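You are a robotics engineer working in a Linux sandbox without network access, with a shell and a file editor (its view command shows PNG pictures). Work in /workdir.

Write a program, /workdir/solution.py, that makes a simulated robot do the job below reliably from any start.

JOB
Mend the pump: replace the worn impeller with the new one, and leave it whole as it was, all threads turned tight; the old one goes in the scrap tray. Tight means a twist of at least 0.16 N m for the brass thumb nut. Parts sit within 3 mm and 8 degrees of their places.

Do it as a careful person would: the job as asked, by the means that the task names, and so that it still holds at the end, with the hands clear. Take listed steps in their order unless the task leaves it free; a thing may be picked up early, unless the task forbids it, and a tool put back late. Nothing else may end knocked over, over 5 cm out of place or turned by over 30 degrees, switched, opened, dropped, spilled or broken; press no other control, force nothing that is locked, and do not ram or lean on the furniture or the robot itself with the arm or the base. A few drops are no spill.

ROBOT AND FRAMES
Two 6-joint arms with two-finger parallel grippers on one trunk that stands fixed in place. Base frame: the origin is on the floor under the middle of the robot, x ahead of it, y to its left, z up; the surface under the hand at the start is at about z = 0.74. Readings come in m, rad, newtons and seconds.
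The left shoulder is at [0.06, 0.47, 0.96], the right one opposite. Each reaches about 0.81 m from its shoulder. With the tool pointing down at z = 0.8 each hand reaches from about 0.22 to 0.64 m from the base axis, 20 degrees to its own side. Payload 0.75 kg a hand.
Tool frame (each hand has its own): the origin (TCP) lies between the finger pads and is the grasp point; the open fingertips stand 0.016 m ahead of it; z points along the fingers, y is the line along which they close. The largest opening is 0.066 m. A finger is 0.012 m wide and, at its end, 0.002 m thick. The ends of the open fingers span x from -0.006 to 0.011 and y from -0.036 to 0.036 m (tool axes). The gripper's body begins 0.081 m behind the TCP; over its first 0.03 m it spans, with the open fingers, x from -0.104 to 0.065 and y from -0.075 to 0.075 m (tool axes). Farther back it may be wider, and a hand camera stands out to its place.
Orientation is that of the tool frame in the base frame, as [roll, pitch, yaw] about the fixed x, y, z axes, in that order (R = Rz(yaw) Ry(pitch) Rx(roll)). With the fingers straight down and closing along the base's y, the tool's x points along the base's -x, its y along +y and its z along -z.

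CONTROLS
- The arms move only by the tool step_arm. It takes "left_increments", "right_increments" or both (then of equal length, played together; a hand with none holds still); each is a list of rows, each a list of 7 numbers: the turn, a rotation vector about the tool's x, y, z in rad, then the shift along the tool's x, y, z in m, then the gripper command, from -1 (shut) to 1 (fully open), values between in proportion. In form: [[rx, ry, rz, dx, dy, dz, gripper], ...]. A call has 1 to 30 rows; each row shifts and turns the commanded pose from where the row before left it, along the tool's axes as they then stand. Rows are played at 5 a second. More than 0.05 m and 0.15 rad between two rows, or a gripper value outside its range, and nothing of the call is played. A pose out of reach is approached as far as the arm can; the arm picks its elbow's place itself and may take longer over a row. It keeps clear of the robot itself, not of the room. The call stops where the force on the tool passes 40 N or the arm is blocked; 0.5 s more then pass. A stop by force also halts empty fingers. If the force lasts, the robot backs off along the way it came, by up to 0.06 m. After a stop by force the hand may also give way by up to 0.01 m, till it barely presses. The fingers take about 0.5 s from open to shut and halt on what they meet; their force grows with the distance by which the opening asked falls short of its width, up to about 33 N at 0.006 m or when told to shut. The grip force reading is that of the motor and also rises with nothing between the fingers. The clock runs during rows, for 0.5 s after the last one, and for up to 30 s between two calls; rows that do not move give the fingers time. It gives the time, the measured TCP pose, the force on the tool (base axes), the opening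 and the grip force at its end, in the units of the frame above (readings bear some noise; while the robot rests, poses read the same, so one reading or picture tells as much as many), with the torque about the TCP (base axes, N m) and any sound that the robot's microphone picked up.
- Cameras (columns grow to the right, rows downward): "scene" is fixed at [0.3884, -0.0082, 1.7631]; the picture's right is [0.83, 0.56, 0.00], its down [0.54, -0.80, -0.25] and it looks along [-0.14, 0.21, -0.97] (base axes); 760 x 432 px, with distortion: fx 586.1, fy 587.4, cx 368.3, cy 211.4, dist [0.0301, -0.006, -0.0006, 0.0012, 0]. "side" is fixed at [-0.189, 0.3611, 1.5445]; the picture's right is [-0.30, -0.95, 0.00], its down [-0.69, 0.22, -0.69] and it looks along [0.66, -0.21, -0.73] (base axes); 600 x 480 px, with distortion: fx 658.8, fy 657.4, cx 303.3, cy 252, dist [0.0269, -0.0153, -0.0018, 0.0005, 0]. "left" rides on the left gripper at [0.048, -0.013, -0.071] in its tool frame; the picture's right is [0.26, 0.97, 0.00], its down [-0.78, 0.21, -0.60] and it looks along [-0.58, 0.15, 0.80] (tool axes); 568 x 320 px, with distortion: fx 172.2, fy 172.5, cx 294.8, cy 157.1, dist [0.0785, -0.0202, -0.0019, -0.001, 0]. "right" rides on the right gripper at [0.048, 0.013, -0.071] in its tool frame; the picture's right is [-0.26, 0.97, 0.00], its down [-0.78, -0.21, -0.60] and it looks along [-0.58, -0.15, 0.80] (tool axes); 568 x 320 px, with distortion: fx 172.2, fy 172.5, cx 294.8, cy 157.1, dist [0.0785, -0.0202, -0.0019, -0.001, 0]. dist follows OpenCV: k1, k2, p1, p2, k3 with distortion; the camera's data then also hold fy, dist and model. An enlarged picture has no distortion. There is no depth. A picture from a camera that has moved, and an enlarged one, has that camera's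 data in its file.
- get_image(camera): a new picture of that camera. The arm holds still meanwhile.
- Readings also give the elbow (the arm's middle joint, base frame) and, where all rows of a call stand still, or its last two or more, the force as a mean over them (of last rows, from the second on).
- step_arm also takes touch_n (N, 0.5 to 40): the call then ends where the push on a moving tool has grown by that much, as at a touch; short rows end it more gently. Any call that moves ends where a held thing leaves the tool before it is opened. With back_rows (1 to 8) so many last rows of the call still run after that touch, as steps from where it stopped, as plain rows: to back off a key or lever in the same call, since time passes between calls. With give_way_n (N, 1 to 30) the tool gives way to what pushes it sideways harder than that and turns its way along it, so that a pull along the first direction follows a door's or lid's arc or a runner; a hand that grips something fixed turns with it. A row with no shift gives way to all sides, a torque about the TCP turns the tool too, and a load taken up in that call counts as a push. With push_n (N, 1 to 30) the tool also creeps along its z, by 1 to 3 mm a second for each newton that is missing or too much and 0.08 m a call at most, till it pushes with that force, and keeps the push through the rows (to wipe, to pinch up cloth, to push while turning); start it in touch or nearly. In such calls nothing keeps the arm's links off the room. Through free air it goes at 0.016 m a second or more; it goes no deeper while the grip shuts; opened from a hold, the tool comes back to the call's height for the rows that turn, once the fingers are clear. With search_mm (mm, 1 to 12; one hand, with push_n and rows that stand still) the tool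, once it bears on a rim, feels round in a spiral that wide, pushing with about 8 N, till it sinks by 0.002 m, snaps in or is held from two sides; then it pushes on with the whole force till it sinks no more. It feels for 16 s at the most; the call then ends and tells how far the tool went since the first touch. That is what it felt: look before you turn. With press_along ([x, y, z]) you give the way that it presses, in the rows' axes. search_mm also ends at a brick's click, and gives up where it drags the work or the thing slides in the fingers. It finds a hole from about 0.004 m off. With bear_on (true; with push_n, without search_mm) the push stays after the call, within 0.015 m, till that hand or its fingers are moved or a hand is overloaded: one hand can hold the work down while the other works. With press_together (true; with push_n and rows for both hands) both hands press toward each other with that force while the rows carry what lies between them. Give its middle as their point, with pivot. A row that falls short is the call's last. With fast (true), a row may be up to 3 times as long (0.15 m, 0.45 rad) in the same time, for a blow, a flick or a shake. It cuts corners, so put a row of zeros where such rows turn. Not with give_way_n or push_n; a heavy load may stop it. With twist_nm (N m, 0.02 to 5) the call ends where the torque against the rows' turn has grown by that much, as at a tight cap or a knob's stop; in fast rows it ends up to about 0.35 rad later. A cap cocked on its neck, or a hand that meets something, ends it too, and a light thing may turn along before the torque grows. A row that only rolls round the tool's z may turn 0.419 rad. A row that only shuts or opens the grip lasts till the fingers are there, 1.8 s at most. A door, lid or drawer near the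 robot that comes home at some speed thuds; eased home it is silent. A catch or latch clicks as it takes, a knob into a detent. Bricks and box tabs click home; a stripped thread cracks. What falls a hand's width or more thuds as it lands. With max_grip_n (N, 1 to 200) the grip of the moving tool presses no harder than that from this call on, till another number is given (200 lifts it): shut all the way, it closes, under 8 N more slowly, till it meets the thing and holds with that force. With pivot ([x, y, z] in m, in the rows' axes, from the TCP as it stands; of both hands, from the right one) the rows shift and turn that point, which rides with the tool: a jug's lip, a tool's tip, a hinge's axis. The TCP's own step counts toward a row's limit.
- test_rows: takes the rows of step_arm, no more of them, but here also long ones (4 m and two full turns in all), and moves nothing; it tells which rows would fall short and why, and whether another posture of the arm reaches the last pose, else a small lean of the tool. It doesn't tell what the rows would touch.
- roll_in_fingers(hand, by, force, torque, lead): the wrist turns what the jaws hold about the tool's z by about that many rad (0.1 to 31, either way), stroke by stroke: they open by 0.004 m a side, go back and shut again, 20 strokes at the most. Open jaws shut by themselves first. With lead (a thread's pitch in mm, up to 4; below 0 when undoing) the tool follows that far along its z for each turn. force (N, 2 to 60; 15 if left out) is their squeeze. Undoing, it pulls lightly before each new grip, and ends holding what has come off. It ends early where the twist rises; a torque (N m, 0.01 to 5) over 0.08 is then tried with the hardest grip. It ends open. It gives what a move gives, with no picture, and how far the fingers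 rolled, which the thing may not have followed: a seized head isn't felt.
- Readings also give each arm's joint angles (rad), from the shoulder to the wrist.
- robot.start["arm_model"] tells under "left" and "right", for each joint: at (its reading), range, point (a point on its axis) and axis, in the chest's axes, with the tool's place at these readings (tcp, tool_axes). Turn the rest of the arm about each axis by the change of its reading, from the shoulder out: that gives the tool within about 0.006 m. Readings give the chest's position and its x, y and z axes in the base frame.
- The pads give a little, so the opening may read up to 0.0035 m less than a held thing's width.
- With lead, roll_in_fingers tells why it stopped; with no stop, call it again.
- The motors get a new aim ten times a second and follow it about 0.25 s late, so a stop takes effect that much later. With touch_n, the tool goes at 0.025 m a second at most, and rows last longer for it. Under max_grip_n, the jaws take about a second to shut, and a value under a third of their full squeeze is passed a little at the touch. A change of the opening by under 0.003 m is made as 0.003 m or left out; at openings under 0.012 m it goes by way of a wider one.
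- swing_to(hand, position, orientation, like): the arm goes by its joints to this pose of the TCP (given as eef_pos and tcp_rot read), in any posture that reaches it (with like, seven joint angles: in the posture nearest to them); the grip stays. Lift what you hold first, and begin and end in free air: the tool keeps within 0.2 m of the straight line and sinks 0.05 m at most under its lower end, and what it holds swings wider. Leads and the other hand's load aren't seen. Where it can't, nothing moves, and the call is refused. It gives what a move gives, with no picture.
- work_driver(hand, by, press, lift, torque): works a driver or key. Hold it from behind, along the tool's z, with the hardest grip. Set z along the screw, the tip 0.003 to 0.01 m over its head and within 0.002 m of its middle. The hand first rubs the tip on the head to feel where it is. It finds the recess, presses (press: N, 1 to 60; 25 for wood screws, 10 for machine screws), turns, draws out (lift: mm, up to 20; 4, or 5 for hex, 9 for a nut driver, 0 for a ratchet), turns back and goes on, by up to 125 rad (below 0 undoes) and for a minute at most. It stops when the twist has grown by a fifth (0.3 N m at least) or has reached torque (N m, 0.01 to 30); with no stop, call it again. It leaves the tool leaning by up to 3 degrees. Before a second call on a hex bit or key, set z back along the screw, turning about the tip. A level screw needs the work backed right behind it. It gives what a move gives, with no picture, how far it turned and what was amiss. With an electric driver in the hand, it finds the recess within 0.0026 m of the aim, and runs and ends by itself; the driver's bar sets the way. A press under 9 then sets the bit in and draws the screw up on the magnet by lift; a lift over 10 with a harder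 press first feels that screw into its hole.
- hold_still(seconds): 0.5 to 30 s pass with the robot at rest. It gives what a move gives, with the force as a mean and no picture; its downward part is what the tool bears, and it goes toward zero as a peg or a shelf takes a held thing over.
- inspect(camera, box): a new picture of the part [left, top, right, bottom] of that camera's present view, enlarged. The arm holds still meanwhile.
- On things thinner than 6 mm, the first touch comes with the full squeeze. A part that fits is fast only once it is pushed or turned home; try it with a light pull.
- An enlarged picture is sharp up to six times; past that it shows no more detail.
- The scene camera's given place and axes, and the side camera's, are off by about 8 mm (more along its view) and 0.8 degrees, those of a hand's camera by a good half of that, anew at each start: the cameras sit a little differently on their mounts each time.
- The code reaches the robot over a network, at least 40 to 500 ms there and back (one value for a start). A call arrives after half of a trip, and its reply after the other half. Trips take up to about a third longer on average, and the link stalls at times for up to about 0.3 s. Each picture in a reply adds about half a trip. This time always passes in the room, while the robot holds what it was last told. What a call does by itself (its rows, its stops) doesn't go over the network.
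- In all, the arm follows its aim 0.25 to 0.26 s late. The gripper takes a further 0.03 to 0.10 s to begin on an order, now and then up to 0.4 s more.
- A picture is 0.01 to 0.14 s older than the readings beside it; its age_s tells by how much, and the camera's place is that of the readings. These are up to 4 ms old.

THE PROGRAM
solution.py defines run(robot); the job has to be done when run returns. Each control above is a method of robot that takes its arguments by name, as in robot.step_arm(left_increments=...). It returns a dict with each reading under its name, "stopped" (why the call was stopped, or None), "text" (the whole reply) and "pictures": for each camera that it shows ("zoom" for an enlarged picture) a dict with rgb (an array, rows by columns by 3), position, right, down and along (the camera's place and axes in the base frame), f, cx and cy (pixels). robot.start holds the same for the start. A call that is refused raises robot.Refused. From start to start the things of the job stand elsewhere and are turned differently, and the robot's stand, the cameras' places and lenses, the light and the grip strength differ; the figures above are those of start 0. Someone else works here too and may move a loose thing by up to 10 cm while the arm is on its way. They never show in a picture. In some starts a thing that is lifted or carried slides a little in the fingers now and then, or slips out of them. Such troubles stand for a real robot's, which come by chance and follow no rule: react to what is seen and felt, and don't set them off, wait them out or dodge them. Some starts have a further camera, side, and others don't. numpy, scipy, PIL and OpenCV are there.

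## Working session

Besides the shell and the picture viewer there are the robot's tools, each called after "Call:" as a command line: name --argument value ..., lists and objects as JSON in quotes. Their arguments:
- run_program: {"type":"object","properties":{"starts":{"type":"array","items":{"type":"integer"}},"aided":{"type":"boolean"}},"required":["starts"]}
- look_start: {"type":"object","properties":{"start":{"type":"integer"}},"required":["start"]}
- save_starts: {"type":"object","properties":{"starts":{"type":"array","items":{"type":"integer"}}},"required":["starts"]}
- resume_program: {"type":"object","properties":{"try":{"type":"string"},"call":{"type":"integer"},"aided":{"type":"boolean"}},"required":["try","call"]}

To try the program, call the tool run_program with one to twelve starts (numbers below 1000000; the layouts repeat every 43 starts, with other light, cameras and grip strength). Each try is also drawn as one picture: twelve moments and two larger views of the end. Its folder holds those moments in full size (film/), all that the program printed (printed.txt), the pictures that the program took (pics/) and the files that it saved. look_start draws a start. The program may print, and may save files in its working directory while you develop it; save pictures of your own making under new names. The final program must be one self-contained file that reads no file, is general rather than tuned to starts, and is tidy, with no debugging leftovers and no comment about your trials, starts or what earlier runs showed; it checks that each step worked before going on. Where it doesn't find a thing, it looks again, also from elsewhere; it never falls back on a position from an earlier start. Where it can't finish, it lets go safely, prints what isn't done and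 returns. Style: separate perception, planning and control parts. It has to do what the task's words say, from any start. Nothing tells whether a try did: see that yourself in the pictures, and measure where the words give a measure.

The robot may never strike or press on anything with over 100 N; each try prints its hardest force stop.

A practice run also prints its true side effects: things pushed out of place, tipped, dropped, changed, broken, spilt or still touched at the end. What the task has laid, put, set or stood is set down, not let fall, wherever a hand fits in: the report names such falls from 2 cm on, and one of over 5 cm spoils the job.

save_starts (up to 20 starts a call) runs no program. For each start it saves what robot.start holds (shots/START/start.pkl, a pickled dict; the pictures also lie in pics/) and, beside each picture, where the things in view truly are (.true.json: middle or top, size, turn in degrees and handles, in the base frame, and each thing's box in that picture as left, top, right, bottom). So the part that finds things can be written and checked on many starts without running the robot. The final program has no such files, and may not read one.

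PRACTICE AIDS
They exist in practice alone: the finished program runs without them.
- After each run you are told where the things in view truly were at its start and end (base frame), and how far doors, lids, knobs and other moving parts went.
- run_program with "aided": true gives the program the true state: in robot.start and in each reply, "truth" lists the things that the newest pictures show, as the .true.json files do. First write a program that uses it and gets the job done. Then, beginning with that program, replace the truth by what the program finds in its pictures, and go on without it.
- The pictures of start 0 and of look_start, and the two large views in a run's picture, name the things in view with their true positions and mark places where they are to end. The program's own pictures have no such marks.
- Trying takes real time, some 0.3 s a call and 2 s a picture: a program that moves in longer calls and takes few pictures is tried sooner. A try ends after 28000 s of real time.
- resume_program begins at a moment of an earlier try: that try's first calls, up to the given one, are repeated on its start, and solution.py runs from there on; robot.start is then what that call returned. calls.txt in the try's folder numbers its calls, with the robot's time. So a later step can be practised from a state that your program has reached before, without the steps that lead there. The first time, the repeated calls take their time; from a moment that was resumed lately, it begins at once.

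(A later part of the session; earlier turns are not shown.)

```bash
cd /workdir && sed -n 1690,2156p solution.py
```

```text
            if seen is not None:
                if not anchored:
                    self.world.place_pump(seen[:2, 3], yaw_of(seen))
                camera.correction = self.world.pump @ inverse(seen) @ camera.correction
                anchored.append(camera)
        if not anchored:
            raise Mishap("the pump is not to be seen")
        self.cameras = anchored

    def calibrate_arms(self):
        calibrated = [arm for arm in self.pilot.arms if any(self.calibrate(arm) for _ in range(2))]
        if not calibrated:
            raise Mishap("neither hand's camera sees the pump")
        self.planner.arms = calibrated
        for thing in (self.world.tray, self.world.new):
            thing.missing = thing.pose is None

    def calibrate(self, arm):
        """Find the camera's place on the hand from the fingers, then the arm's errors from views of the pump."""
        pump = self.world.pump[:3, 3]
        self.find_mount(arm)
        afar = self.pilot.viewpoints(pump, (0.17, 0.2, 0.24), 3, 45 * MM, [arm])
        if not any(self.sight_pump(arm, 45 * MM) for _ in afar):
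            return False
        for _ in self.pilot.viewpoints(pump, (0.12, 0.15, 0.19), 6, 30 * MM, [arm]):
            self.sight_pump(arm, 25 * MM)
        return len(arm.calibration.sightings) > 3

    @staticmethod
    def find_mount(arm):
        views, openings = [], []
        for opening in mm(20, 44, 66):
            arm.open(opening)
            views.append(arm.look(apply(arm.pose, mm((0, -52, 15), (0, 52, 15), (15, 0, -15), (-10, 0, 20)))))
            openings.append(arm.opening)
        mount = fit_mount(views, openings, arm.read_mount)
        if mount is not None:
            arm.calibration.set_mount(mount)

    def sight_pump(self, arm, reach):
        pump = self.world.pump
        view = arm.look(ball(pump[:3, 3] + UP * 0.01, 0.06 + reach))
        fit = fit_near(view, self.world.landmark(), [pump], [8 * MM] * 3 + [4 * DEG] * 3, reach, SPACE)
        if fit is None or fit.support < SURE_SUPPORT:
            return False
        arm.calibration.add_sighting(view.joints, pump, inverse(view.pose) @ fit.pose, fit.information)
        return True

    def look_at_shaft(self):
        for arm in self.pilot.viewpoints(self.world.pump[:3, 3], (0.09, 0.13), 2):
            shaft = measure_shaft(arm, self.world)
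            if shaft is not None:
                self.world.shaft = shaft
                return
        raise Mishap("the bare shaft is not to be seen")

    def locate(self, arm, thing, reach=0.0, turn=0.0):
        """Measure a thing anew with the hand's camera."""
        fit = measure(arm, self.world, thing, thing.pose, reach, turn)
        if fit is None:
            thing.missing = True
            raise Mishap(f"the {thing.name} is not where it was")
        thing.pose = thing.aligned(levelled(fit.pose), thing.pose)

    def find(self, thing):
        for fit in filter(None, self.glances(thing)):
            fit = self.second_look(thing, levelled(fit.pose)) if isinstance(thing, Part) else fit
            if fit:
                thing.pose, thing.missing = levelled(fit.pose), False
                return
        raise Impasse(f"the {thing.name} is not to be found")

    def glances(self, thing):
        """Look for a thing on its peg, then round its last place, on the pump, and farther off: a fit or None each."""
        world, pump = self.world, self.world.pump[:3, 3]
        last = np.r_[(world.table if thing.pose is None else thing.pose)[:2, 3], TABLE_LEVEL]
        near, far = [(last, 0.15)], [(last + polar(0.25, heading), 0.15) for heading in YAWS[::4]]
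        if isinstance(thing, Part) and length(last[:2] - pump[:2]) < 0.2:
            near.append((pump, 0.07))
        if world.on_pump(thing.pose):
            guess = pose_of(apply(world.pump, thing.seat[:3, 3]) + UP * 9 * MM, rot_z(yaw_of(thing.pose)))
            for arm in self.pilot.viewpoints(thing.middle(guess), (0.07, 0.1, 0.13), 1):
                yield best([measure(arm, world, thing, guess, 13 * MM, 10 * DEG, PLUMB)], SURE_SUPPORT)
        for places, views in ((near, 2), (far, 1)):
            for (place, reach), camera in itertools.product(places, self.cameras):
                self.pilot.stow()
                yield seek(camera, world, thing, place, reach)
            for place, reach in places:
                for arm in self.pilot.viewpoints(place, (0.16, 0.2, 0.24), views):
                    yield seek(arm, world, thing, place, reach)

    def second_look(self, part, pose):
        """The fit of a part that seemed to be at this pose, from near by; None if it was a likeness by chance."""
        believed, part.pose = part.pose, pose
        fits = (measure(arm, self.world, part, pose, 15 * MM, np.pi, SPACE)
                for arm in self.pilot.viewpoints(part.middle(pose), (0.1, 0.13, 0.17), 2))
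        fit = next((fit for fit in fits if fit and fit.merit > SURE_SUPPORT), None)
        part.pose = believed
        return fit


# ---------------------------------------------------------------------------
# Control: picking up and putting down
# ---------------------------------------------------------------------------

CONTACT_FORCE = 13.0


class Carrier:
    def __init__(self, scout):
        self.scout, self.pilot, self.planner, self.world = scout, scout.pilot, scout.planner, scout.world

    def bring(self, part, park=False):
        """Bring a part to its goal, by way of the table if need be; or just park it on the table."""
        for _ in range(8):
            if not self.world.on_pump(part.pose) if park else self.planner.is_home(part):
                return
            carry = self.planner.carry(part, park) if tilt_of(part.pose) < part.tipping_tilt else None
            carry = carry or self.planner.righting(part)
            if carry is None:
                part.missing, part.dropped = True, False
                raise Mishap(f"the {part.name} is out of reach")
            if self.pick(part, carry):
                self.deliver(carry)
        raise Mishap(f"the {part.name} does not get to its place")

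    def pick(self, part, carry):
        """Grip a part and lift it; False if it doesn't stand as the plan took it to."""
        arm, believed = carry.arm, part.pose
        arm.make_ready(carry.width)
        self.pilot.hover(arm, part.pose @ carry.grasp)
        self.scout.locate(arm, part, 18 * MM, np.pi)
        if not is_near(believed, part.pose, 8 * MM, 8 * DEG):
            return False
        self.come_down(arm, part, carry.grasp)
        self.grip(arm, part)
        arm.take(part, apply(carry.grasp, PADS[:3, 3]))
        start = arm.pose
        stopped = arm.follow(arm.calibration.line(start, raised(start, 12 * MM), 4 * MM), free=False)
        if stopped or not arm.grips() or arm.pose[2, 3] < start[2, 3] + 5 * MM:
            part.missing = True
            raise Mishap(f"the {part.name} did not come along")
        arm.move(raised(start, 35 * MM), 0.008, free=False)
        self.check_hold(arm)
        return True

    def come_down(self, arm, part, grasp):
        """From above a part, bring the open fingers round it."""
        for height, tolerance in ((18 * MM, 1.2 * MM), (0, 0.7 * MM)):
            tool = backed_off(part.pose @ grasp, height)
            arm.move(tool, 0.02 if height else 0.005)
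            if arm.upthrust > CONTACT_FORCE + 5:
                raise Mishap("the fingers met something")
            arm.settle(tool, tolerance, 1.5 * tolerance)
        self.scout.locate(arm, part)
        if not is_near(arm.pose, part.pose @ grasp, 1.5 * MM, np.pi):
            arm.settle(part.pose @ grasp, 0.7 * MM)

    @staticmethod
    def grip(arm, part):
        arm.shut()
        if not arm.grips():
            part.missing = True
            raise Mishap(f"the fingers missed the {part.name}")

    def check_hold(self, arm):
        hold = measure_hold(arm, self.world)
        if hold is not None:
            arm.hold = hold

    def deliver(self, carry):
        """Take the held part where the plan says; if the way it sits in the fingers rules that out, put it by."""
        arm, part, pose = carry.arm, carry.arm.load, None
        if carry.direct:
            goal, ways = self.planner.goal_of(part)
            pose = self.planner.landing(arm, [turned(goal, turn) for turn in YAWS[::len(YAWS) // ways]])
        elif carry.spot is not None:
            pose = self.planner.landing(arm, [turned(carry.spot, turn) for turn in YAWS[[0, 1, -1]]])
        if pose is None:
            self.put_by(arm)
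        elif not carry.direct:
            self.set_down(arm, pose)
        elif part is self.world.worn:
            self.lay_in_tray(arm, pose)
        else:
            self.slide_on(arm, pose)

    def put_by(self, arm):
        self.check_hold(arm)
        pose = self.planner.any_spot(arm)
        if pose is None:
            raise Mishap(f"there is no room for the {arm.load.name}")
        self.set_down(arm, pose)

    def lay_in_tray(self, arm, pose):
        self.pilot.travel(arm, raised(pose, 75 * MM) @ inverse(arm.hold))
        self.scout.locate(arm, self.world.tray, 18 * MM, 10 * DEG)
        goal, _ = self.planner.goal_of(arm.load)
        self.set_down(arm, pose_of(goal[:3, 3], pose[:3, :3]))

    def set_down(self, arm, pose):
        self.pilot.travel(arm, raised(pose, 30 * MM) @ inverse(arm.hold))
        self.check_hold(arm)
        tool = raised(pose, 7 * MM) @ inverse(arm.hold)
        arm.move(tool, 0.008)
        arm.settle(tool, 2 * MM, 2 * MM)
        if self.lower(arm, pose) > 5 * MM:
            raise Mishap("something is in the way")
        self.release(arm, arm.load)

    def slide_on(self, arm, pose):
        """Line the held part up over its peg by the hand's camera, and slide it down."""
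        world, part, pump = self.world, arm.load, self.world.pump
        seat = inverse(pump) @ pose
        above = raised(seat, part.peg_top + 3 * MM - seat[2, 3])
        self.pilot.travel(arm, raised(pump @ above, 22 * MM) @ inverse(arm.hold))
        self.check_hold(arm)
        arm.move(raised(pump @ above, 3 * MM) @ inverse(arm.hold), 0.008)
        for _ in range(3):
            for _ in range(3):
                arm.settle(pump @ above @ inverse(arm.hold), 0.4 * MM, 0.8 * MM)
                self.check_hold(arm)
                seen = measure_pump(arm, world)
                pump = pump if seen is None else seen
                miss = twist_between(pump @ above, arm.pose @ arm.hold)
                if length(miss[:2]) < 0.45 * MM and length(miss[3:]) < 1.2 * DEG:
                    break
            if self.lower(arm, pump @ seat) < 3 * MM:
                self.release(arm, part)
                return
            arm.move(raised(pump @ above, 1 * MM) @ inverse(arm.hold), 0.005, free=False)
        raise Mishap(f"the {part.name} does not slide on")

    @staticmethod
    def lower(arm, pose):
        """Lower the held part until something bears it; how far above this pose it then is."""
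        tool = pose @ inverse(arm.hold)
        for height in np.arange(arm.pose[2, 3] - tool[2, 3] - 2 * MM, -5 * MM, -2 * MM):
            arm.move(raised(tool, height), free=False)
            if arm.upthrust > CONTACT_FORCE:
                break
        return arm.pose[2, 3] - tool[2, 3]

    def release(self, arm, part):
        """Let go of a part where it is, draw back, and see how it stands."""
        arm.relax()
        arm.let_go()
        part.dropped = False
        arm.move(backed_off(arm.pose, 35 * MM), 0.008)
        self.scout.locate(arm, part, 6 * MM if stands(part.pose) else 18 * MM, 15 * DEG)


# ---------------------------------------------------------------------------
# Control: turning the nuts, in strokes round their axes
# ---------------------------------------------------------------------------

PITCH = 1.25 * MM
FLAT = 45 * DEG
SEATED_TWIST, TIGHT_TWIST, AMPLE_TWIST = 0.15, 0.28, 0.38
LOOK_EVERY = 10.0


class Turner:
    def __init__(self, carrier):
        self.carrier, self.scout, self.pilot = carrier, carrier.scout, carrier.pilot
        self.planner, self.world = carrier.planner, carrier.world

    def rise_of(self, nut):
        return (inverse(self.world.pump @ nut.seat) @ nut.pose)[2, 3]

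    def reach(self, nut, way):
        """Bring the open fingers round a nut, at the start of a stroke that turns it this way."""
        stroke = self.planner.stroke(nut)
        if stroke is None:
            raise Impasse(f"the {nut.name} is out of reach")
        nut.pose = pose_of(nut.pose[:3, 3])
        grasp = grasp_of(nut, stroke.lean, stroke.low if way > 0 else stroke.high)
        stroke.arm.make_ready(nut.grip_width)
        self.pilot.hover(stroke.arm, nut.pose @ grasp)
        self.scout.locate(stroke.arm, nut, 6 * MM)
        self.carrier.come_down(stroke.arm, nut, grasp)
        return stroke

    @staticmethod
    def swing_open(stroke, nut, heading, to):
        """Let go of the nut and swing the open fingers to another heading."""
        arm = stroke.arm
        arm.relax()
        arm.let_go()
        arm.go(arm.arc(nut.pose @ grasp_of(nut, stroke.lean, heading), nut.pose[:3, 3], to - heading))
        arm.settle(nut.pose @ grasp_of(nut, stroke.lean, to), 0.9 * MM, 1.2 * MM)

    def feel_flats(self, stroke, nut, way):
        """Grip a nut at three headings; the openings tell at which one near the stroke's start its flats lie."""
        start = heading = stroke.low if way > 0 else stroke.high
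        turns, widths = np.arange(3) * FLAT / 3, []
        for turn in turns:
            if turn:
                self.swing_open(stroke, nut, heading, start + way * turn)
            self.carrier.grip(stroke.arm, nut)
            heading = start + way * turn
            widths.append(stroke.arm.opening)
        flats = start + way * ((np.angle(-np.dot(widths, np.exp(8j * turns))) / 8 + 0.1) % FLAT - 0.1)
        self.swing_open(stroke, nut, heading, flats)
        return flats

    def unscrew(self, nut):
        """Undo a nut till it should rest loose on its stud; at least by a turn and a half."""
        stroke = self.reach(nut, 1)
        arm, begin = stroke.arm, self.feel_flats(stroke, nut, 1)
        nut.turns_on_stud, unseen = max(nut.turns_on_stud, 1.5), 0.0
        while True:
            self.carrier.grip(arm, nut)
            angle = stroke.high - begin
            rise = np.clip(LOOSE_RISE - self.rise_of(nut), 0, PITCH * angle / (2 * np.pi))
            arm.go(arm.arc(arm.pose, nut.pose[:3, 3], angle, rise), free=False)
            nut.pose, begin, unseen = raised(nut.pose, rise), stroke.low, unseen + angle
            nut.turns_on_stud -= angle / (2 * np.pi)
            if nut.turns_on_stud <= 0:
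                break
            self.swing_open(stroke, nut, stroke.high, stroke.low)
            if unseen > LOOK_EVERY:
                self.scout.locate(arm, nut)
                unseen = 0.0
        self.carrier.release(arm, nut)

    def run_down(self, nut):
        """Turn a nut down its stud till it resists."""
        stroke = self.reach(nut, -1)
        arm, angle = stroke.arm, stroke.high - stroke.low
        turned_by = unseen = 0.0
        while turned_by < 9 * 2 * np.pi:
            self.carrier.grip(arm, nut)
            start, sink = arm.pose, np.clip(self.rise_of(nut), 0, PITCH * angle / (2 * np.pi))
            stopped = arm.follow(arm.arc(start, nut.pose[:3, 3], -angle, -sink), False, twist_nm=SEATED_TWIST)
            gone = (yaw_of(start @ inverse(arm.pose)) + 0.2) % (2 * np.pi) - 0.2 if stopped else angle
            nut.pose = raised(nut.pose, -sink * gone / angle)
            if (stopped or arm.twist > 1.5 * SEATED_TWIST) and self.rise_of(nut) < 2 * MM:
                self.carrier.release(arm, nut)
                return
            self.swing_open(stroke, nut, stroke.high - gone, stroke.high)
            turned_by, unseen = turned_by + max(gone, FLAT), unseen + gone
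            if stopped or unseen > LOOK_EVERY:
                self.scout.locate(arm, nut)
                unseen = 0.0
        raise Mishap(f"the {nut.name} does not run down")

    def tighten(self, nut):
        """Turn a nut on by its flats, in small steps; True once its twist is high enough."""
        stroke = self.reach(nut, -1)
        arm, begin, most = stroke.arm, self.feel_flats(stroke, nut, -1), 0.0
        for _ in range(3):
            self.carrier.grip(arm, nut)
            start, lead, narrowest, before = arm.pose, arm.aim - arm.joints, arm.opening, 0.0
            for heading in np.arange(begin - 0.04, stroke.low - 0.15, -0.04)[:24]:
                arm.play([arm.arc(start, nut.pose[:3, 3], heading - begin)[-1] + lead] * 3)
                most = max(most, (before + arm.twist) / 2 / np.cos(stroke.lean))
                before, narrowest = arm.twist, min(narrowest, arm.opening)
                if most > AMPLE_TWIST or arm.opening > narrowest + 0.7 * MM:
                    break
            if most > TIGHT_TWIST:
                break
            begin = stroke.high + 0.1 - (stroke.high + 0.1 - heading) % FLAT
            self.swing_open(stroke, nut, heading, begin)
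        self.carrier.release(arm, nut)
        return most > TIGHT_TWIST and self.rise_of(nut) < 2 * MM


# ---------------------------------------------------------------------------
# Control: the job. Each step can be taken up again from whatever state a mishap leaves.
# ---------------------------------------------------------------------------

ATTEMPTS = 9


class Job:
    def __init__(self, robot):
        self.robot, self.world = robot, World()
        self.planner = Planner(self.world, [Arm(robot, side) for side in ("left", "right")])
        self.pilot = Pilot(self.planner)
        cameras = [FixedCamera(robot, name) for name in ("scene", "side") if name in robot.start["pictures"]]
        self.scout = Scout(self.pilot, cameras)
        self.carrier = Carrier(self.scout)
        self.turner = Turner(self.carrier)

    def steps(self):
        world, bring = self.world, self.carrier.bring
        return [
            ("look over the table", self.scout.survey),
            ("calibrate the arms", self.scout.calibrate_arms),
            ("choose a place for the cover", self.planner.keep_room_for_cover),
            *[(f"take off the {nut.name}", partial(self.take_off, nut)) for nut in world.nuts],
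            ("take off the cover", partial(bring, world.cover, park=True)),
            ("lay the worn impeller in the tray", partial(bring, world.worn)),
            ("look at the shaft", self.scout.look_at_shaft),
            ("fit the new impeller", partial(bring, world.new)),
            ("fit the cover", partial(bring, world.cover)),
            *[(f"screw on the {nut.name}", partial(self.screw_on, nut)) for nut in world.nuts],
            *[(f"{what} the {nut.name}", partial(self.make_tight, nut))
              for what in ("tighten", "retighten") for nut in world.nuts],
            ("check the tray", self.check_tray),
            ("take the hands clear", self.pilot.stow),
        ]

    def take_off(self, nut):
        if self.world.on_peg(nut):
            self.turner.unscrew(nut)
        self.carrier.bring(nut, park=True)

    def screw_on(self, nut):
        self.carrier.bring(nut)
        self.turner.run_down(nut)

    def make_tight(self, nut):
        if not (self.planner.is_home(nut) and self.turner.tighten(nut)):
            self.screw_on(nut)
            if not self.turner.tighten(nut):
                raise Mishap(f"the {nut.name} does not get tight")

    def check_tray(self):
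        for thing in (self.world.tray, self.world.worn):
            self.scout.find(thing)
        self.carrier.bring(self.world.worn)

    def empty_hands(self):
        for arm in self.pilot.arms:
            if arm.load is not None:
                self.carrier.put_by(arm)

    def insist(self, step):
        """Do a step. After a mishap back off, find what has gone missing, empty the hands and try again."""
        for arm in self.pilot.arms:
            arm.setbacks.clear()
        for _ in range(ATTEMPTS):
            try:
                for thing in self.world.things:
                    if thing.missing:
                        self.scout.find(thing)
                self.empty_hands()
                step()
                return
            except (Mishap, self.robot.Refused) as mishap:
                reason = str(mishap)
                self.pilot.back_off()
        raise Impasse(reason)

    def withdraw(self):
        """Put down whatever is held, and take the hands clear."""
        for action in (self.pilot.back_off, self.empty_hands, self.pilot.back_off, self.pilot.stow):
            with suppress(Mishap, self.robot.Refused):
                action()

    def do(self):
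        steps = self.steps()
        while steps:
            try:
                self.insist(steps[0][1])
            except Impasse as impasse:
                self.withdraw()
                print(f"Stopped, because {impasse}. Not done: {'; '.join(name for name, _ in steps)}.")
                return
            steps.pop(0)
        print("The pump is mended, and the worn impeller lies in the scrap tray.")


def run(robot):
    Job(robot).do()
```

```bash
cd /workdir && ls runs/031_start58 runs/031_start58/film; ls runs/031_start58/pics | tail -40; tail -30 runs/031_start58/printed.txt
```

```text
runs/031_start58:
calls.txt
film
film.png
log.pkl
log.txt
pics
printed.txt
solution.py

runs/031_start58/film:
00_0s.png
01_57s.png
02_120s.png
03_279s.png
04_544s.png
05_832s.png
06_1029s.png
07_1411s.png
08_1935s.png
09_2521s.png
10_2803s.png
11_3182s.png
966_zoom.json
966_zoom.png
967_zoom.json
967_zoom.png
972_zoom.json
972_zoom.png
973_zoom.json
973_zoom.png
974_zoom.json
974_zoom.png
975_zoom.json
975_zoom.png
976_zoom.json
976_zoom.png
977_zoom.json
977_zoom.png
978_zoom.json
978_zoom.png
982_zoom.json
982_zoom.png
983_zoom.json
983_zoom.png
984_zoom.json
984_zoom.png
985_zoom.json
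985_zoom.png
986_zoom.json
986_zoom.png
987_zoom.json
987_zoom.png
988_zoom.json
988_zoom.png
996_zoom.json
996_zoom.png
997_zoom.json
997_zoom.png
998_zoom.json
998_zoom.png
999_zoom.json
999_zoom.png
Stopped, because the far nut is not to be found. Not done: screw on the far nut; screw on the left nut; screw on the right nut; tighten the far nut; tighten the left nut; tighten the right nut; retighten the far nut; retighten the left nut; retighten the right nut; check the tray; take the hands clear.
calls 1170 cpu 580
```

```bash
cd /workdir && cat tools/debug.py; cat tools/resume.py; cat tmp/stress.py; cat tools/ev.py; cat tools/lg.py
```

```text
# ---- debugging layer (never part of the final program)
import pickle, time, traceback, functools, os
np.set_printoptions(suppress=True,linewidth=220,precision=3)
LOG=[]; TXT=open('log.txt','w'); DEPTH=[0]; DBG={'calls':0,'m':None,'ck':{},'step':-1}
def say(*a): print(' '*DEPTH[0]+' '.join(str(x) for x in a),file=TXT,flush=True)
def tw(a,b): t=twist_between(a,b); return np.r_[t[:3]*1e3,t[3:]/DEG].round(1)
def brief(x):
    if isinstance(x,Arm): return x.side
    if isinstance(x,Thing): return x.name
    if isinstance(x,FixedCamera): return x.name
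    if isinstance(x,Fit): return '%.2f '%x.support+brief(x.pose)
    if isinstance(x,np.ndarray) and x.shape==(4,4): return '[%.1f %.1f %.1f y%.0f t%.1f]'%(*(x[:3,3]*1e3),yaw_of(x if x[2,2]>0 else x@np.diag([-1.,1,-1,1]))/DEG,tilt_of(x)/DEG)
    if isinstance(x,tuple) and hasattr(x,'_fields'): return type(x).__name__+'('+' '.join(brief(v) for v in x)+')'
    if isinstance(x,float): return '%.4g'%x
    if isinstance(x,(World,View,Job,Pilot,Scout,Carrier,Turner,Planner,list,functools.partial)) or callable(x) or isinstance(x,np.ndarray) and x.size>6: return ''
    return str(x)[:100]
def traced(f,name):
    @functools.wraps(f)
    def g(*a,**k):
        t0=time.process_time(); say('>',name,*[brief(x) for x in a],*[brief(x) for x in k.values()],'#%d'%DBG['calls']); DEPTH[0]+=1
        try: r=f(*a,**k)
        except Exception as e:
            say('!!',name,type(e).__name__,e); raise
        finally: DEPTH[0]-=1
        dt=time.process_time()-t0
        if r is not None or dt>8: say('<',name,brief(r),'%.0fs'%dt if dt>3 else '')
        return r
    return g
for _c in (Pilot,Scout,Carrier,Turner,Job):
    for _n,_f in list(vars(_c).items()):
        if _n.startswith('__') or _n in ('rise_of','hover','grip','check_hold','viewpoints','glances','steps','do','insist','empty_hands'): continue
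        if isinstance(_f,staticmethod): setattr(_c,_n,staticmethod(traced(_f.__func__,_n)))
        elif callable(_f): setattr(_c,_n,traced(_f,_n))
for _n in ('carry','stroke','landing','any_spot','righting'): setattr(Planner,_n,traced(getattr(Planner,_n),_n))
for _n in ('seek','find_pump','measure_shaft'): globals()[_n]=traced(globals()[_n],_n)
_fit_shape=fit_shape
def fit_shape(views,shape,guess,doubt,reach):
    f=_fit_shape(views,shape,guess,doubt,reach); v=views[0]; s=f.searches[0]
    if not hasattr(v,'jpg'): v.jpg=cv2.imencode('.jpg',v.rgb,[1,92])[1]
    name={NUT:'nut',COVER:'cover',IMPELLER:'imp',TRAY:'tray',LEAFLET:'leaf',SHAFT:'shaft'}.get(shape,'pump') if not isinstance(shape,list) else 'fingers'
    LOG.append(dict(tag=name,jpg=v.jpg,focal=v.focal,centre=v.centre,dist=v.dist,pose=v.pose,given=v.given_pose,joints=getattr(v,'joints',None),tool=getattr(v,'tool',None),fit=f.pose,guess=guess,support=f.support,
        px=v.project(apply(f.pose,s.points)).astype(np.float32),hit=s.match(f.pose,1.5)[2].astype(np.float16)))
    say('fit',len(LOG)-1,name,'sup %.2f n %d m %.2f'%(f.support,f.count,f.merit),'bore %.2f'%f.support_of('bore') if name=='imp' else '',brief(f.pose),'moved',tw(guess,f.pose))
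    return f
_play=Arm.play
def play(a,aims,**o):
    r=_play(a,aims,**o); p=a.reply
    say('.',a.side[0],'#%d'%DBG['calls'],'n%d'%len(aims),brief(a.pose),'s%.3f'%a.chain.stretch(a.joints),'F',np.round(p[a.side+'_ft_force']).astype(int),'Tt %.2f'%a.twist,'w %.1f'%(a.opening*1e3),('STOP '+r) if r else '')
    for l in p['text'].split('\n'):
        if 'sound' in l or 'hear' in l or 'out of reach' in l: say('SOUND',l)
    return r
Arm.play=play
class Spy:
    def __init__(s,robot): s.r=robot; s.start=robot.start; s.Refused=robot.Refused
    def __getattr__(s,n):
        def f(**k):
            DBG['calls']+=1; r=getattr(s.r,n)(**k)
            for t in [t for t in r.get('truth') or [] if 'centre' in t]:
                key=t['name']; now=(tuple(t['centre']),t.get('yaw'),t.get('tilt'))
                seen=DBG.setdefault('truth',{}).setdefault(key,[])
                if now not in seen[-3 if 'nut' in key else -1:]: seen.append(now); say('truth',key[:14],*now)
            return r
        return f
ARMKEYS=('joints','aim','opening','asked_opening','width','pairs','upthrust','twist'); CALKEYS=('first_mount','mount_doubt','sightings','values')
def snapshot(j):
    w=j.world; side=lambda a:a and a.side
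    return pickle.dumps(dict(step=DBG['step'],world={k:getattr(w,k) for k in ('table','pump','shaft','cells','room')},things=[(t.pose,t.missing,getattr(t,'turns_on_stud',0)) for t in w.things],
      arms=[({k:getattr(a,k) for k in ARMKEYS},{k:getattr(a.calibration,k) for k in CALKEYS}) for a in j.pilot.arms],active=side(j.pilot.active),bound=j.pilot.bound_for,usable=[a.side for a in j.planner.arms],
      cover=j.planner.cover_spot,cams={c.name:c.correction for c in j.scout.cameras}))
def restore(j,d):
    w=j.world; arms={a.side:a for a in j.pilot.arms}; vars(w).update(d['world'])
    for t,(p,m,n) in zip(w.things,d['things']): t.pose,t.missing,t.turns_on_stud=p,m,n
    for a,(x,c) in zip(j.pilot.arms,d['arms']): vars(a).update(x); vars(a.calibration).update(c); a.calibration.set_values(c['values'])
    j.pilot.active=arms.get(d['active']); j.pilot.bound_for=d['bound']; j.planner.arms=[arms[s] for s in d['usable']]; j.planner.cover_spot=d['cover']
    j.scout.cameras=[c for c in j.scout.cameras if c.name in d['cams']]
    for c in j.scout.cameras: c.correction=d['cams'][c.name]
_insist=Job.insist; _steps=Job.steps; _init=Job.__init__
def insist(j,step):
    DBG['step']+=1; DBG['ck'][DBG['calls']]=snapshot(j); say('STEP',DBG['step'],_steps(j)[DBG['step']][0] if DBG['step']<len(_steps(j)) else '','#%d'%DBG['calls']); _insist(j,step)
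def init(j,robot):
    DBG['m']=j; _init(j,robot)
    if 'resume' in DBG: restore(j,DBG['resume'])
Job.insist=insist; Job.__init__=init
Job.steps=lambda j: DBG.get('edit',lambda j,s:s)(j,_steps(j)[DBG['step']+1:])
_run=run
def run(robot):
    t0=time.process_time(); spy=Spy(robot)
    if 'RESUME' in globals():
        spy.start=RESUME['start']; DBG['resume']=RESUME['state']; DBG['step']=RESUME['state']['step']-1; DBG['calls']=RESUME['call']
    try: _run(spy)
    except Exception: say(traceback.format_exc()); print(traceback.format_exc().strip().split('\n')[-1][:150])
    finally:
        m=DBG['m']; print('calls',DBG['calls'],'cpu %.0f'%(time.process_time()-t0))
        st={k:v for k,v in spy.start.items() if k!='pictures'}; st['pictures']={k:{**p,'rgb':np.asarray(p['rgb']).shape} for k,p in spy.start['pictures'].items()}
        pickle.dump(dict(log=LOG,cal={a.side:a.calibration.values for a in m.pilot.arms},ck=DBG['ck'],start=st),open('log.pkl','wb'))
"""resume.py RUN STEP : writes tmp/state.py (append it after tools/debug.py) and prints the call to resume from"""
import sys,pickle,base64,glob,zlib
run=glob.glob('/workdir/runs/*'+sys.argv[1])[-1]; d=pickle.load(open(run+'/log.pkl','rb'))
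call,state=[(c,pickle.loads(s)) for c,s in d['ck'].items() if pickle.loads(s)['step']>=int(sys.argv[2])][0]
blob=base64.b64encode(zlib.compress(pickle.dumps(dict(start=d['start'],state=state,call=call))))
open('/workdir/tmp/state.py','w').write('import base64,zlib\nRESUME=pickle.loads(zlib.decompress(base64.b64decode(%r)))\nfor _p in RESUME["start"]["pictures"].values(): _p["rgb"]=np.zeros(_p["rgb"],np.uint8)\n'%blob)
print(run,'step',state['step'],'call',call)
# ---- practice only: drop carried parts on purpose
DROP_P={'nut':0.35,'other':0.9}
_travel2=Pilot.travel
def travel2(p,arm,goal,room=20*MM):
    part=arm.load
    if part is not None and DBG.get('dropped')!=DBG['step']:
        DBG['dropped']=DBG['step']; rng=DBG.setdefault('rng',np.random.default_rng(int(abs(arm.robot.start['left_eef_pos'][0]*1e5+arm.robot.start['right_eef_pos'][1]*1e7))))
        path=p.planner.route(arm,goal,room) or p.planner.route(arm,goal,room/2)
        if path and rng.random()<DROP_P['nut' if isinstance(part,Nut) else 'other']:
            pts=np.array([arm.calibration.tool(j)[:3,3] for j in [arm.joints]+list(path)]); d=np.cumsum(np.linalg.norm(np.diff(pts,axis=0),axis=1))
            k=int(np.argmax(np.r_[d,9]>min(rng.exponential(.11),d[-1]*rng.uniform(.7,1))))
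            p.active,p.bound_for=arm,goal
            if k>24: arm.follow(path[:k-20]); path=path[k-20:]; k=20
            DBG['open']=(4,2*(arm.width+6*MM)/FULL_OPENING-1); arm.follow(path[:k+2]); DBG.pop('open',0); arm.shut()
            for c in DBG['m'].scout.cameras: r=arm.robot.get_image(camera=c.name)
            at=(arm.pose@arm.hold)[:3,3]; rel=apply(inverse(DBG['m'].world.pump),at)
            say('SOUND DROP',part.name,'from',(at*1e3).round(),'r %.0f'%(length(rel[:2])*1e3),[(t['centre'],t.get('tilt')) for t in r['truth'] if 'centre' in t and part.name.split()[-1] in t['name'] and (isinstance(part,Nut) or part.name.split()[0] in t['name'])])
            raise Mishap('dropped')
    return _travel2(p,arm,goal,room)
Pilot.travel=travel2
_get=Spy.__getattr__
def get2(s,n):
    f=_get(s,n)
    def g(**k):
        if n=='step_arm' and 'open' in DBG:
            m,v=DBG['open']
            for key in k:
                if key.endswith('increments'):
                    for row in k[key][-m:]: row[6]=float(v)
        return f(**k)
    return g
Spy.__getattr__=get2
DBG['edit']=lambda job,steps:steps[:11]+[(n,partial(job.carrier.bring,nut)) for (n,_),nut in zip(steps[11:14],job.world.nuts)]
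"""ev.py RUNPREFIX: first line of each chain of exceptions, sounds, stops"""
import sys,re,glob
for run in sorted(glob.glob('/workdir/runs/'+sys.argv[1]+'*')):
    print('==',run[14:]); call=0; prev=False; n=0; ctx=''
    for l in open(run+'/log.txt'):
        s=l.strip(); d=len(l)-len(l.lstrip()); m=re.search(r'#(\d+)',l)
        if m: call=int(m.group(1))
        if s.startswith('Traceback'): break
        if s.startswith('> ') and d==1: ctx=s[2:s.rfind('#')]
        ev=s.startswith('!!') and not prev or s.startswith('SOUND') or ('STOP' in s and 'torque grew' not in s) or s.startswith(('< pick False','< calibrate False','< tighten False'))
        prev=s.startswith('!!')
        if ev and n<int(sys.argv[2]) if len(sys.argv)>2 else ev: n+=1; print('  #%d [%s] %s'%(call,ctx.strip(),s[s.find('STOP'):][:130] if 'STOP' in s else s[:150]))
"""lg.py RUN [from_call [to_call]] [-v] [-d depth]: filtered view of a run's log"""
import sys,re,glob
args=[a for a in sys.argv[1:] if not a.startswith('-')]; v='-v' in sys.argv
depth=[int(a[2:]) for a in sys.argv if a.startswith('-d')]; depth=depth[0] if depth else 99
run=glob.glob('/workdir/runs/*'+args[0])[-1]; lo=int(args[1]) if len(args)>1 else 0; hi=int(args[2]) if len(args)>2 else 10**9
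call=0; known={}
for l in open(run+'/log.txt'):
    l=l.rstrip(); s=l.lstrip(); d=len(l)-len(s)
    m=re.search(r'#(\d+)',l)
    if m: call=int(m.group(1))
    if s.startswith('truth'):
        m=re.match(r'truth (.*) \((.*), (.*), (.*)\) (\S+) (\S+)',s); p=[float(m.group(k)) for k in (2,3,4)]+[float(m.group(6)) if m.group(6)!='None' else 0]
        old=known.setdefault(m.group(1),[])
        if any(max(abs(a-b) for a,b in zip(p[:3],q))<0.0075 and abs(p[3]-q[3])<4 for q in old[-6:]) and '-t' not in sys.argv: continue
        old.append(p)
    if s.startswith('Traceback'): break
    if not lo<=call<=hi: continue
    if s.startswith('. ') and not v and 'STOP' not in s: continue
    if 'swing_open' in s and not v and '!!' not in s: continue
    if d>depth and not (s.startswith('!!') or 'SOUND' in s or 'STOP' in s): continue
    print(l[:175])
```

View /workdir/runs/031_start58/film.png

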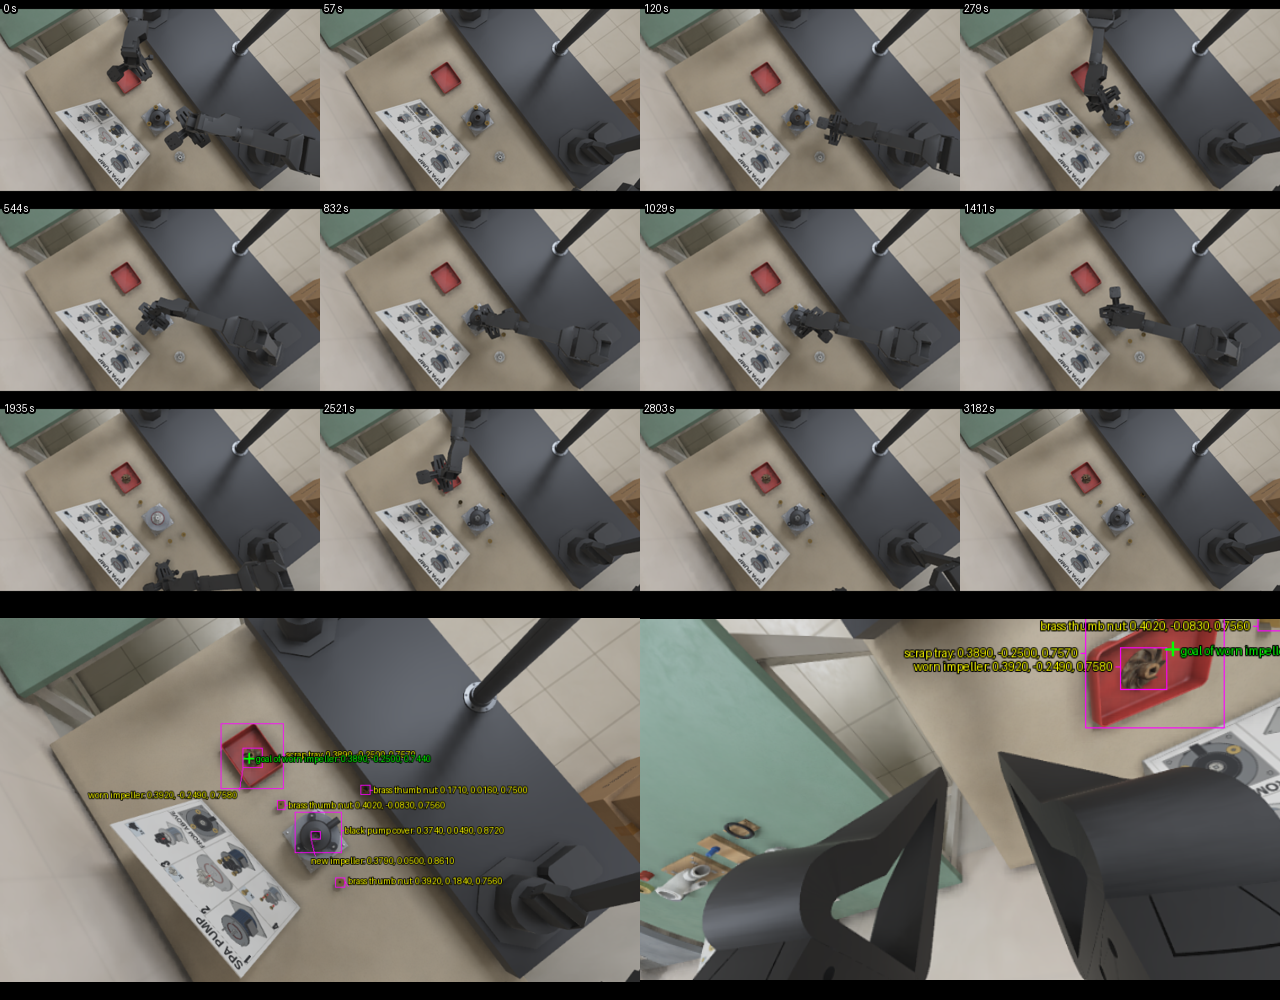

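```bash
cd /workdir && grep -n "STEP\|!!\|SOUND" runs/031_start58/log.txt | tail -20; grep -n "^ *> seek\|^ *< seek" runs/031_start58/log.txt | tail -50 | cut -c1-140
```

```text
1:STEP 0 look over the table #0
36:STEP 1 calibrate the arms #27
370:STEP 2 choose a place for the cover #86
373:STEP 3 take off the far nut #86
646:STEP 4 take off the left nut #298
837:STEP 5 take off the right nut #453
1105:STEP 6 take off the cover #661
1161:STEP 7 lay the worn impeller in the tray #697
1217:STEP 8 look at the shaft #730
1234:STEP 9 fit the new impeller #735
1324:STEP 10 fit the cover #801
1409:STEP 11 screw on the far nut #861
1452:     SOUND heard: thud
1453:     !! travel Mishap the far nut left the fingers
1454:    !! slide_on Mishap the far nut left the fingers
1455:   !! deliver Mishap the far nut left the fingers
1456:  !! bring Mishap the far nut left the fingers
1457: !! screw_on Mishap the far nut left the fingers
2296: !! find Impasse the far nut is not to be found
1499: > seek scene  far nut [0.364 0.05  0.844] 0.07 #896
1506: < seek None 16s
1510: > seek left  far nut [0.298 0.198 0.74 ] 0.15 #906
1541: < seek None 23s
1544: > seek left  far nut [0.298 0.198 0.74 ] 0.15 #916
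1575: < seek None 27s
1581: > seek right  far nut [0.298 0.198 0.74 ] 0.15 #929
1612: < seek None 21s
1615: > seek right  far nut [0.298 0.198 0.74 ] 0.15 #937
1646: < seek None 19s
1649: > seek right  far nut [0.364 0.05  0.844] 0.07 #946
1656: < seek None 12s
1659: > seek right  far nut [0.364 0.05  0.844] 0.07 #955
1666: < seek None 13s
1672: > seek left  far nut [0.364 0.05  0.844] 0.07 #966
1679: < seek None 10s
1682: > seek left  far nut [0.364 0.05  0.844] 0.07 #975
1689: < seek 0.57 [384.1 -13.2 861.8 y7 t57.5] 9s
1709: > seek scene  far nut [0.548 0.198 0.74 ] 0.15 #1001
1740: < seek None 20s
1742: > seek scene  far nut [0.423 0.415 0.74 ] 0.15 #1008
1773: < seek None 26s
1775: > seek scene  far nut [0.173 0.415 0.74 ] 0.15 #1015
1806: < seek None 21s
1808: > seek scene  far nut [0.048 0.198 0.74 ] 0.15 #1022
1839: < seek None 12s
1841: > seek scene  far nut [ 0.173 -0.018  0.74 ] 0.15 #1029
1872: < seek 0.71 [333.3 -6.9 747.1 y-179 t83.4] 17s
1909: > seek scene  far nut [ 0.423 -0.018  0.74 ] 0.15 #1056
1940: < seek None 21s
1943: > seek left  far nut [0.548 0.198 0.74 ] 0.15 #1065
1974: < seek None 16s
1980: > seek right  far nut [0.548 0.198 0.74 ] 0.15 #1077
2011: < seek None 13s
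2017: > seek left  far nut [0.423 0.415 0.74 ] 0.15 #1088
2048: < seek None 19s
2051: > seek left  far nut [0.173 0.415 0.74 ] 0.15 #1097
2082: < seek None 13s
2085: > seek left  far nut [0.048 0.198 0.74 ] 0.15 #1105
2116: < seek None 9s
2122: > seek right  far nut [0.048 0.198 0.74 ] 0.15 #1117
2153: < seek None 8s
2156: > seek right  far nut [ 0.173 -0.018  0.74 ] 0.15 #1125
2187: < seek None 13s
2193: > seek left  far nut [ 0.173 -0.018  0.74 ] 0.15 #1136
2224: < seek None 14s
2227: > seek left  far nut [ 0.423 -0.018  0.74 ] 0.15 #1144
2258: < seek None 15s
2264: > seek right  far nut [ 0.423 -0.018  0.74 ] 0.15 #1155
2295: < seek None 21s
```

```bash
cd /workdir && ls runs/031_start58/pics | grep png | grep -E "^(10[23][0-9]|11[2-4][0-9])_" | tr '\n' ' '; cat tools/mont.py
```

```text
1022_zoom.png 1023_zoom.png 1024_zoom.png 1025_zoom.png 1026_zoom.png 1027_zoom.png 1028_zoom.png 1034_zoom.png 1035_zoom.png 1036_zoom.png 1037_zoom.png 1038_zoom.png 1039_zoom.png 1122_zoom.png 1126_zoom.png 1127_zoom.png 1128_zoom.png 1129_zoom.png 1130_zoom.png 1131_zoom.png 1132_zoom.png 1136_zoom.png 1137_zoom.png 1138_zoom.png 1139_zoom.png 1140_zoom.png 1141_zoom.png 1142_zoom.png 1148_zoom.png 1149_zoom.png import sys, cv2, numpy as np
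def mont(ims, cols, out, scale=1.0, labels=None):
    ims=[cv2.imread(i) if isinstance(i,str) else i for i in ims]
    ims=[cv2.resize(i,None,fx=scale,fy=scale,interpolation=cv2.INTER_AREA if scale<1 else cv2.INTER_CUBIC) if scale!=1 else i for i in ims]
    h=max(i.shape[0] for i in ims); w=max(i.shape[1] for i in ims)
    rows=(len(ims)+cols-1)//cols
    M=np.zeros((rows*h,cols*w,3),np.uint8)
    for k,i in enumerate(ims):
        r,c=divmod(k,cols); M[r*h:r*h+i.shape[0],c*w:c*w+i.shape[1]]=i
        if labels: cv2.putText(M,str(labels[k]),(c*w+3,r*h+16),0,0.55,(0,255,255),2)
    cv2.imwrite(out,M)
if __name__=='__main__':
    mont(sys.argv[4:],int(sys.argv[2]),sys.argv[1],float(sys.argv[3]),[s.split('/')[-1][:-4] for s in sys.argv[4:]])
```

```bash
cd /workdir && P=runs/031_start58/pics; ls $P | grep png | sort -n | tail -62 | tr '\n' ' '; python tools/mont.py tmp/v.png 2 1 $P/1126_zoom.png $P/1136_zoom.png $P/1122_zoom.png $P/1022_zoom.png $P/1028_zoom.png $P/1034_zoom.png
```

```text
1149_zoom.png 1150_zoom.png 1151_zoom.png 1152_zoom.png 1153_zoom.png 1154_zoom.png 1159_zoom.png 1160_zoom.png 1161_zoom.png 1162_zoom.png 1163_zoom.png 1164_zoom.png 1165_zoom.png 1168_zoom.png 1169_zoom.png 1170_zoom.png 1171_zoom.png 1172_zoom.png 1173_zoom.png 1174_zoom.png 1177_zoom.png 1178_zoom.png 1179_zoom.png 1180_zoom.png 1181_zoom.png 1182_zoom.png 1183_zoom.png 1189_zoom.png 1190_zoom.png 1191_zoom.png 1192_zoom.png 1193_zoom.png 1194_zoom.png 1195_zoom.png 1197_zoom.png 1198_zoom.png 1199_zoom.png 1200_zoom.png 1201_zoom.png 1202_zoom.png 1203_zoom.png 1208_zoom.png 1209_zoom.png 1210_zoom.png 1211_zoom.png 1212_zoom.png 1213_zoom.png 1214_zoom.png 1216_zoom.png 1217_zoom.png 1218_zoom.png 1219_zoom.png 1220_zoom.png 1221_zoom.png 1222_zoom.png 1228_zoom.png 1229_zoom.png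 1230_zoom.png 1231_zoom.png 1232_zoom.png 1233_zoom.png 1234_zoom.png 
```

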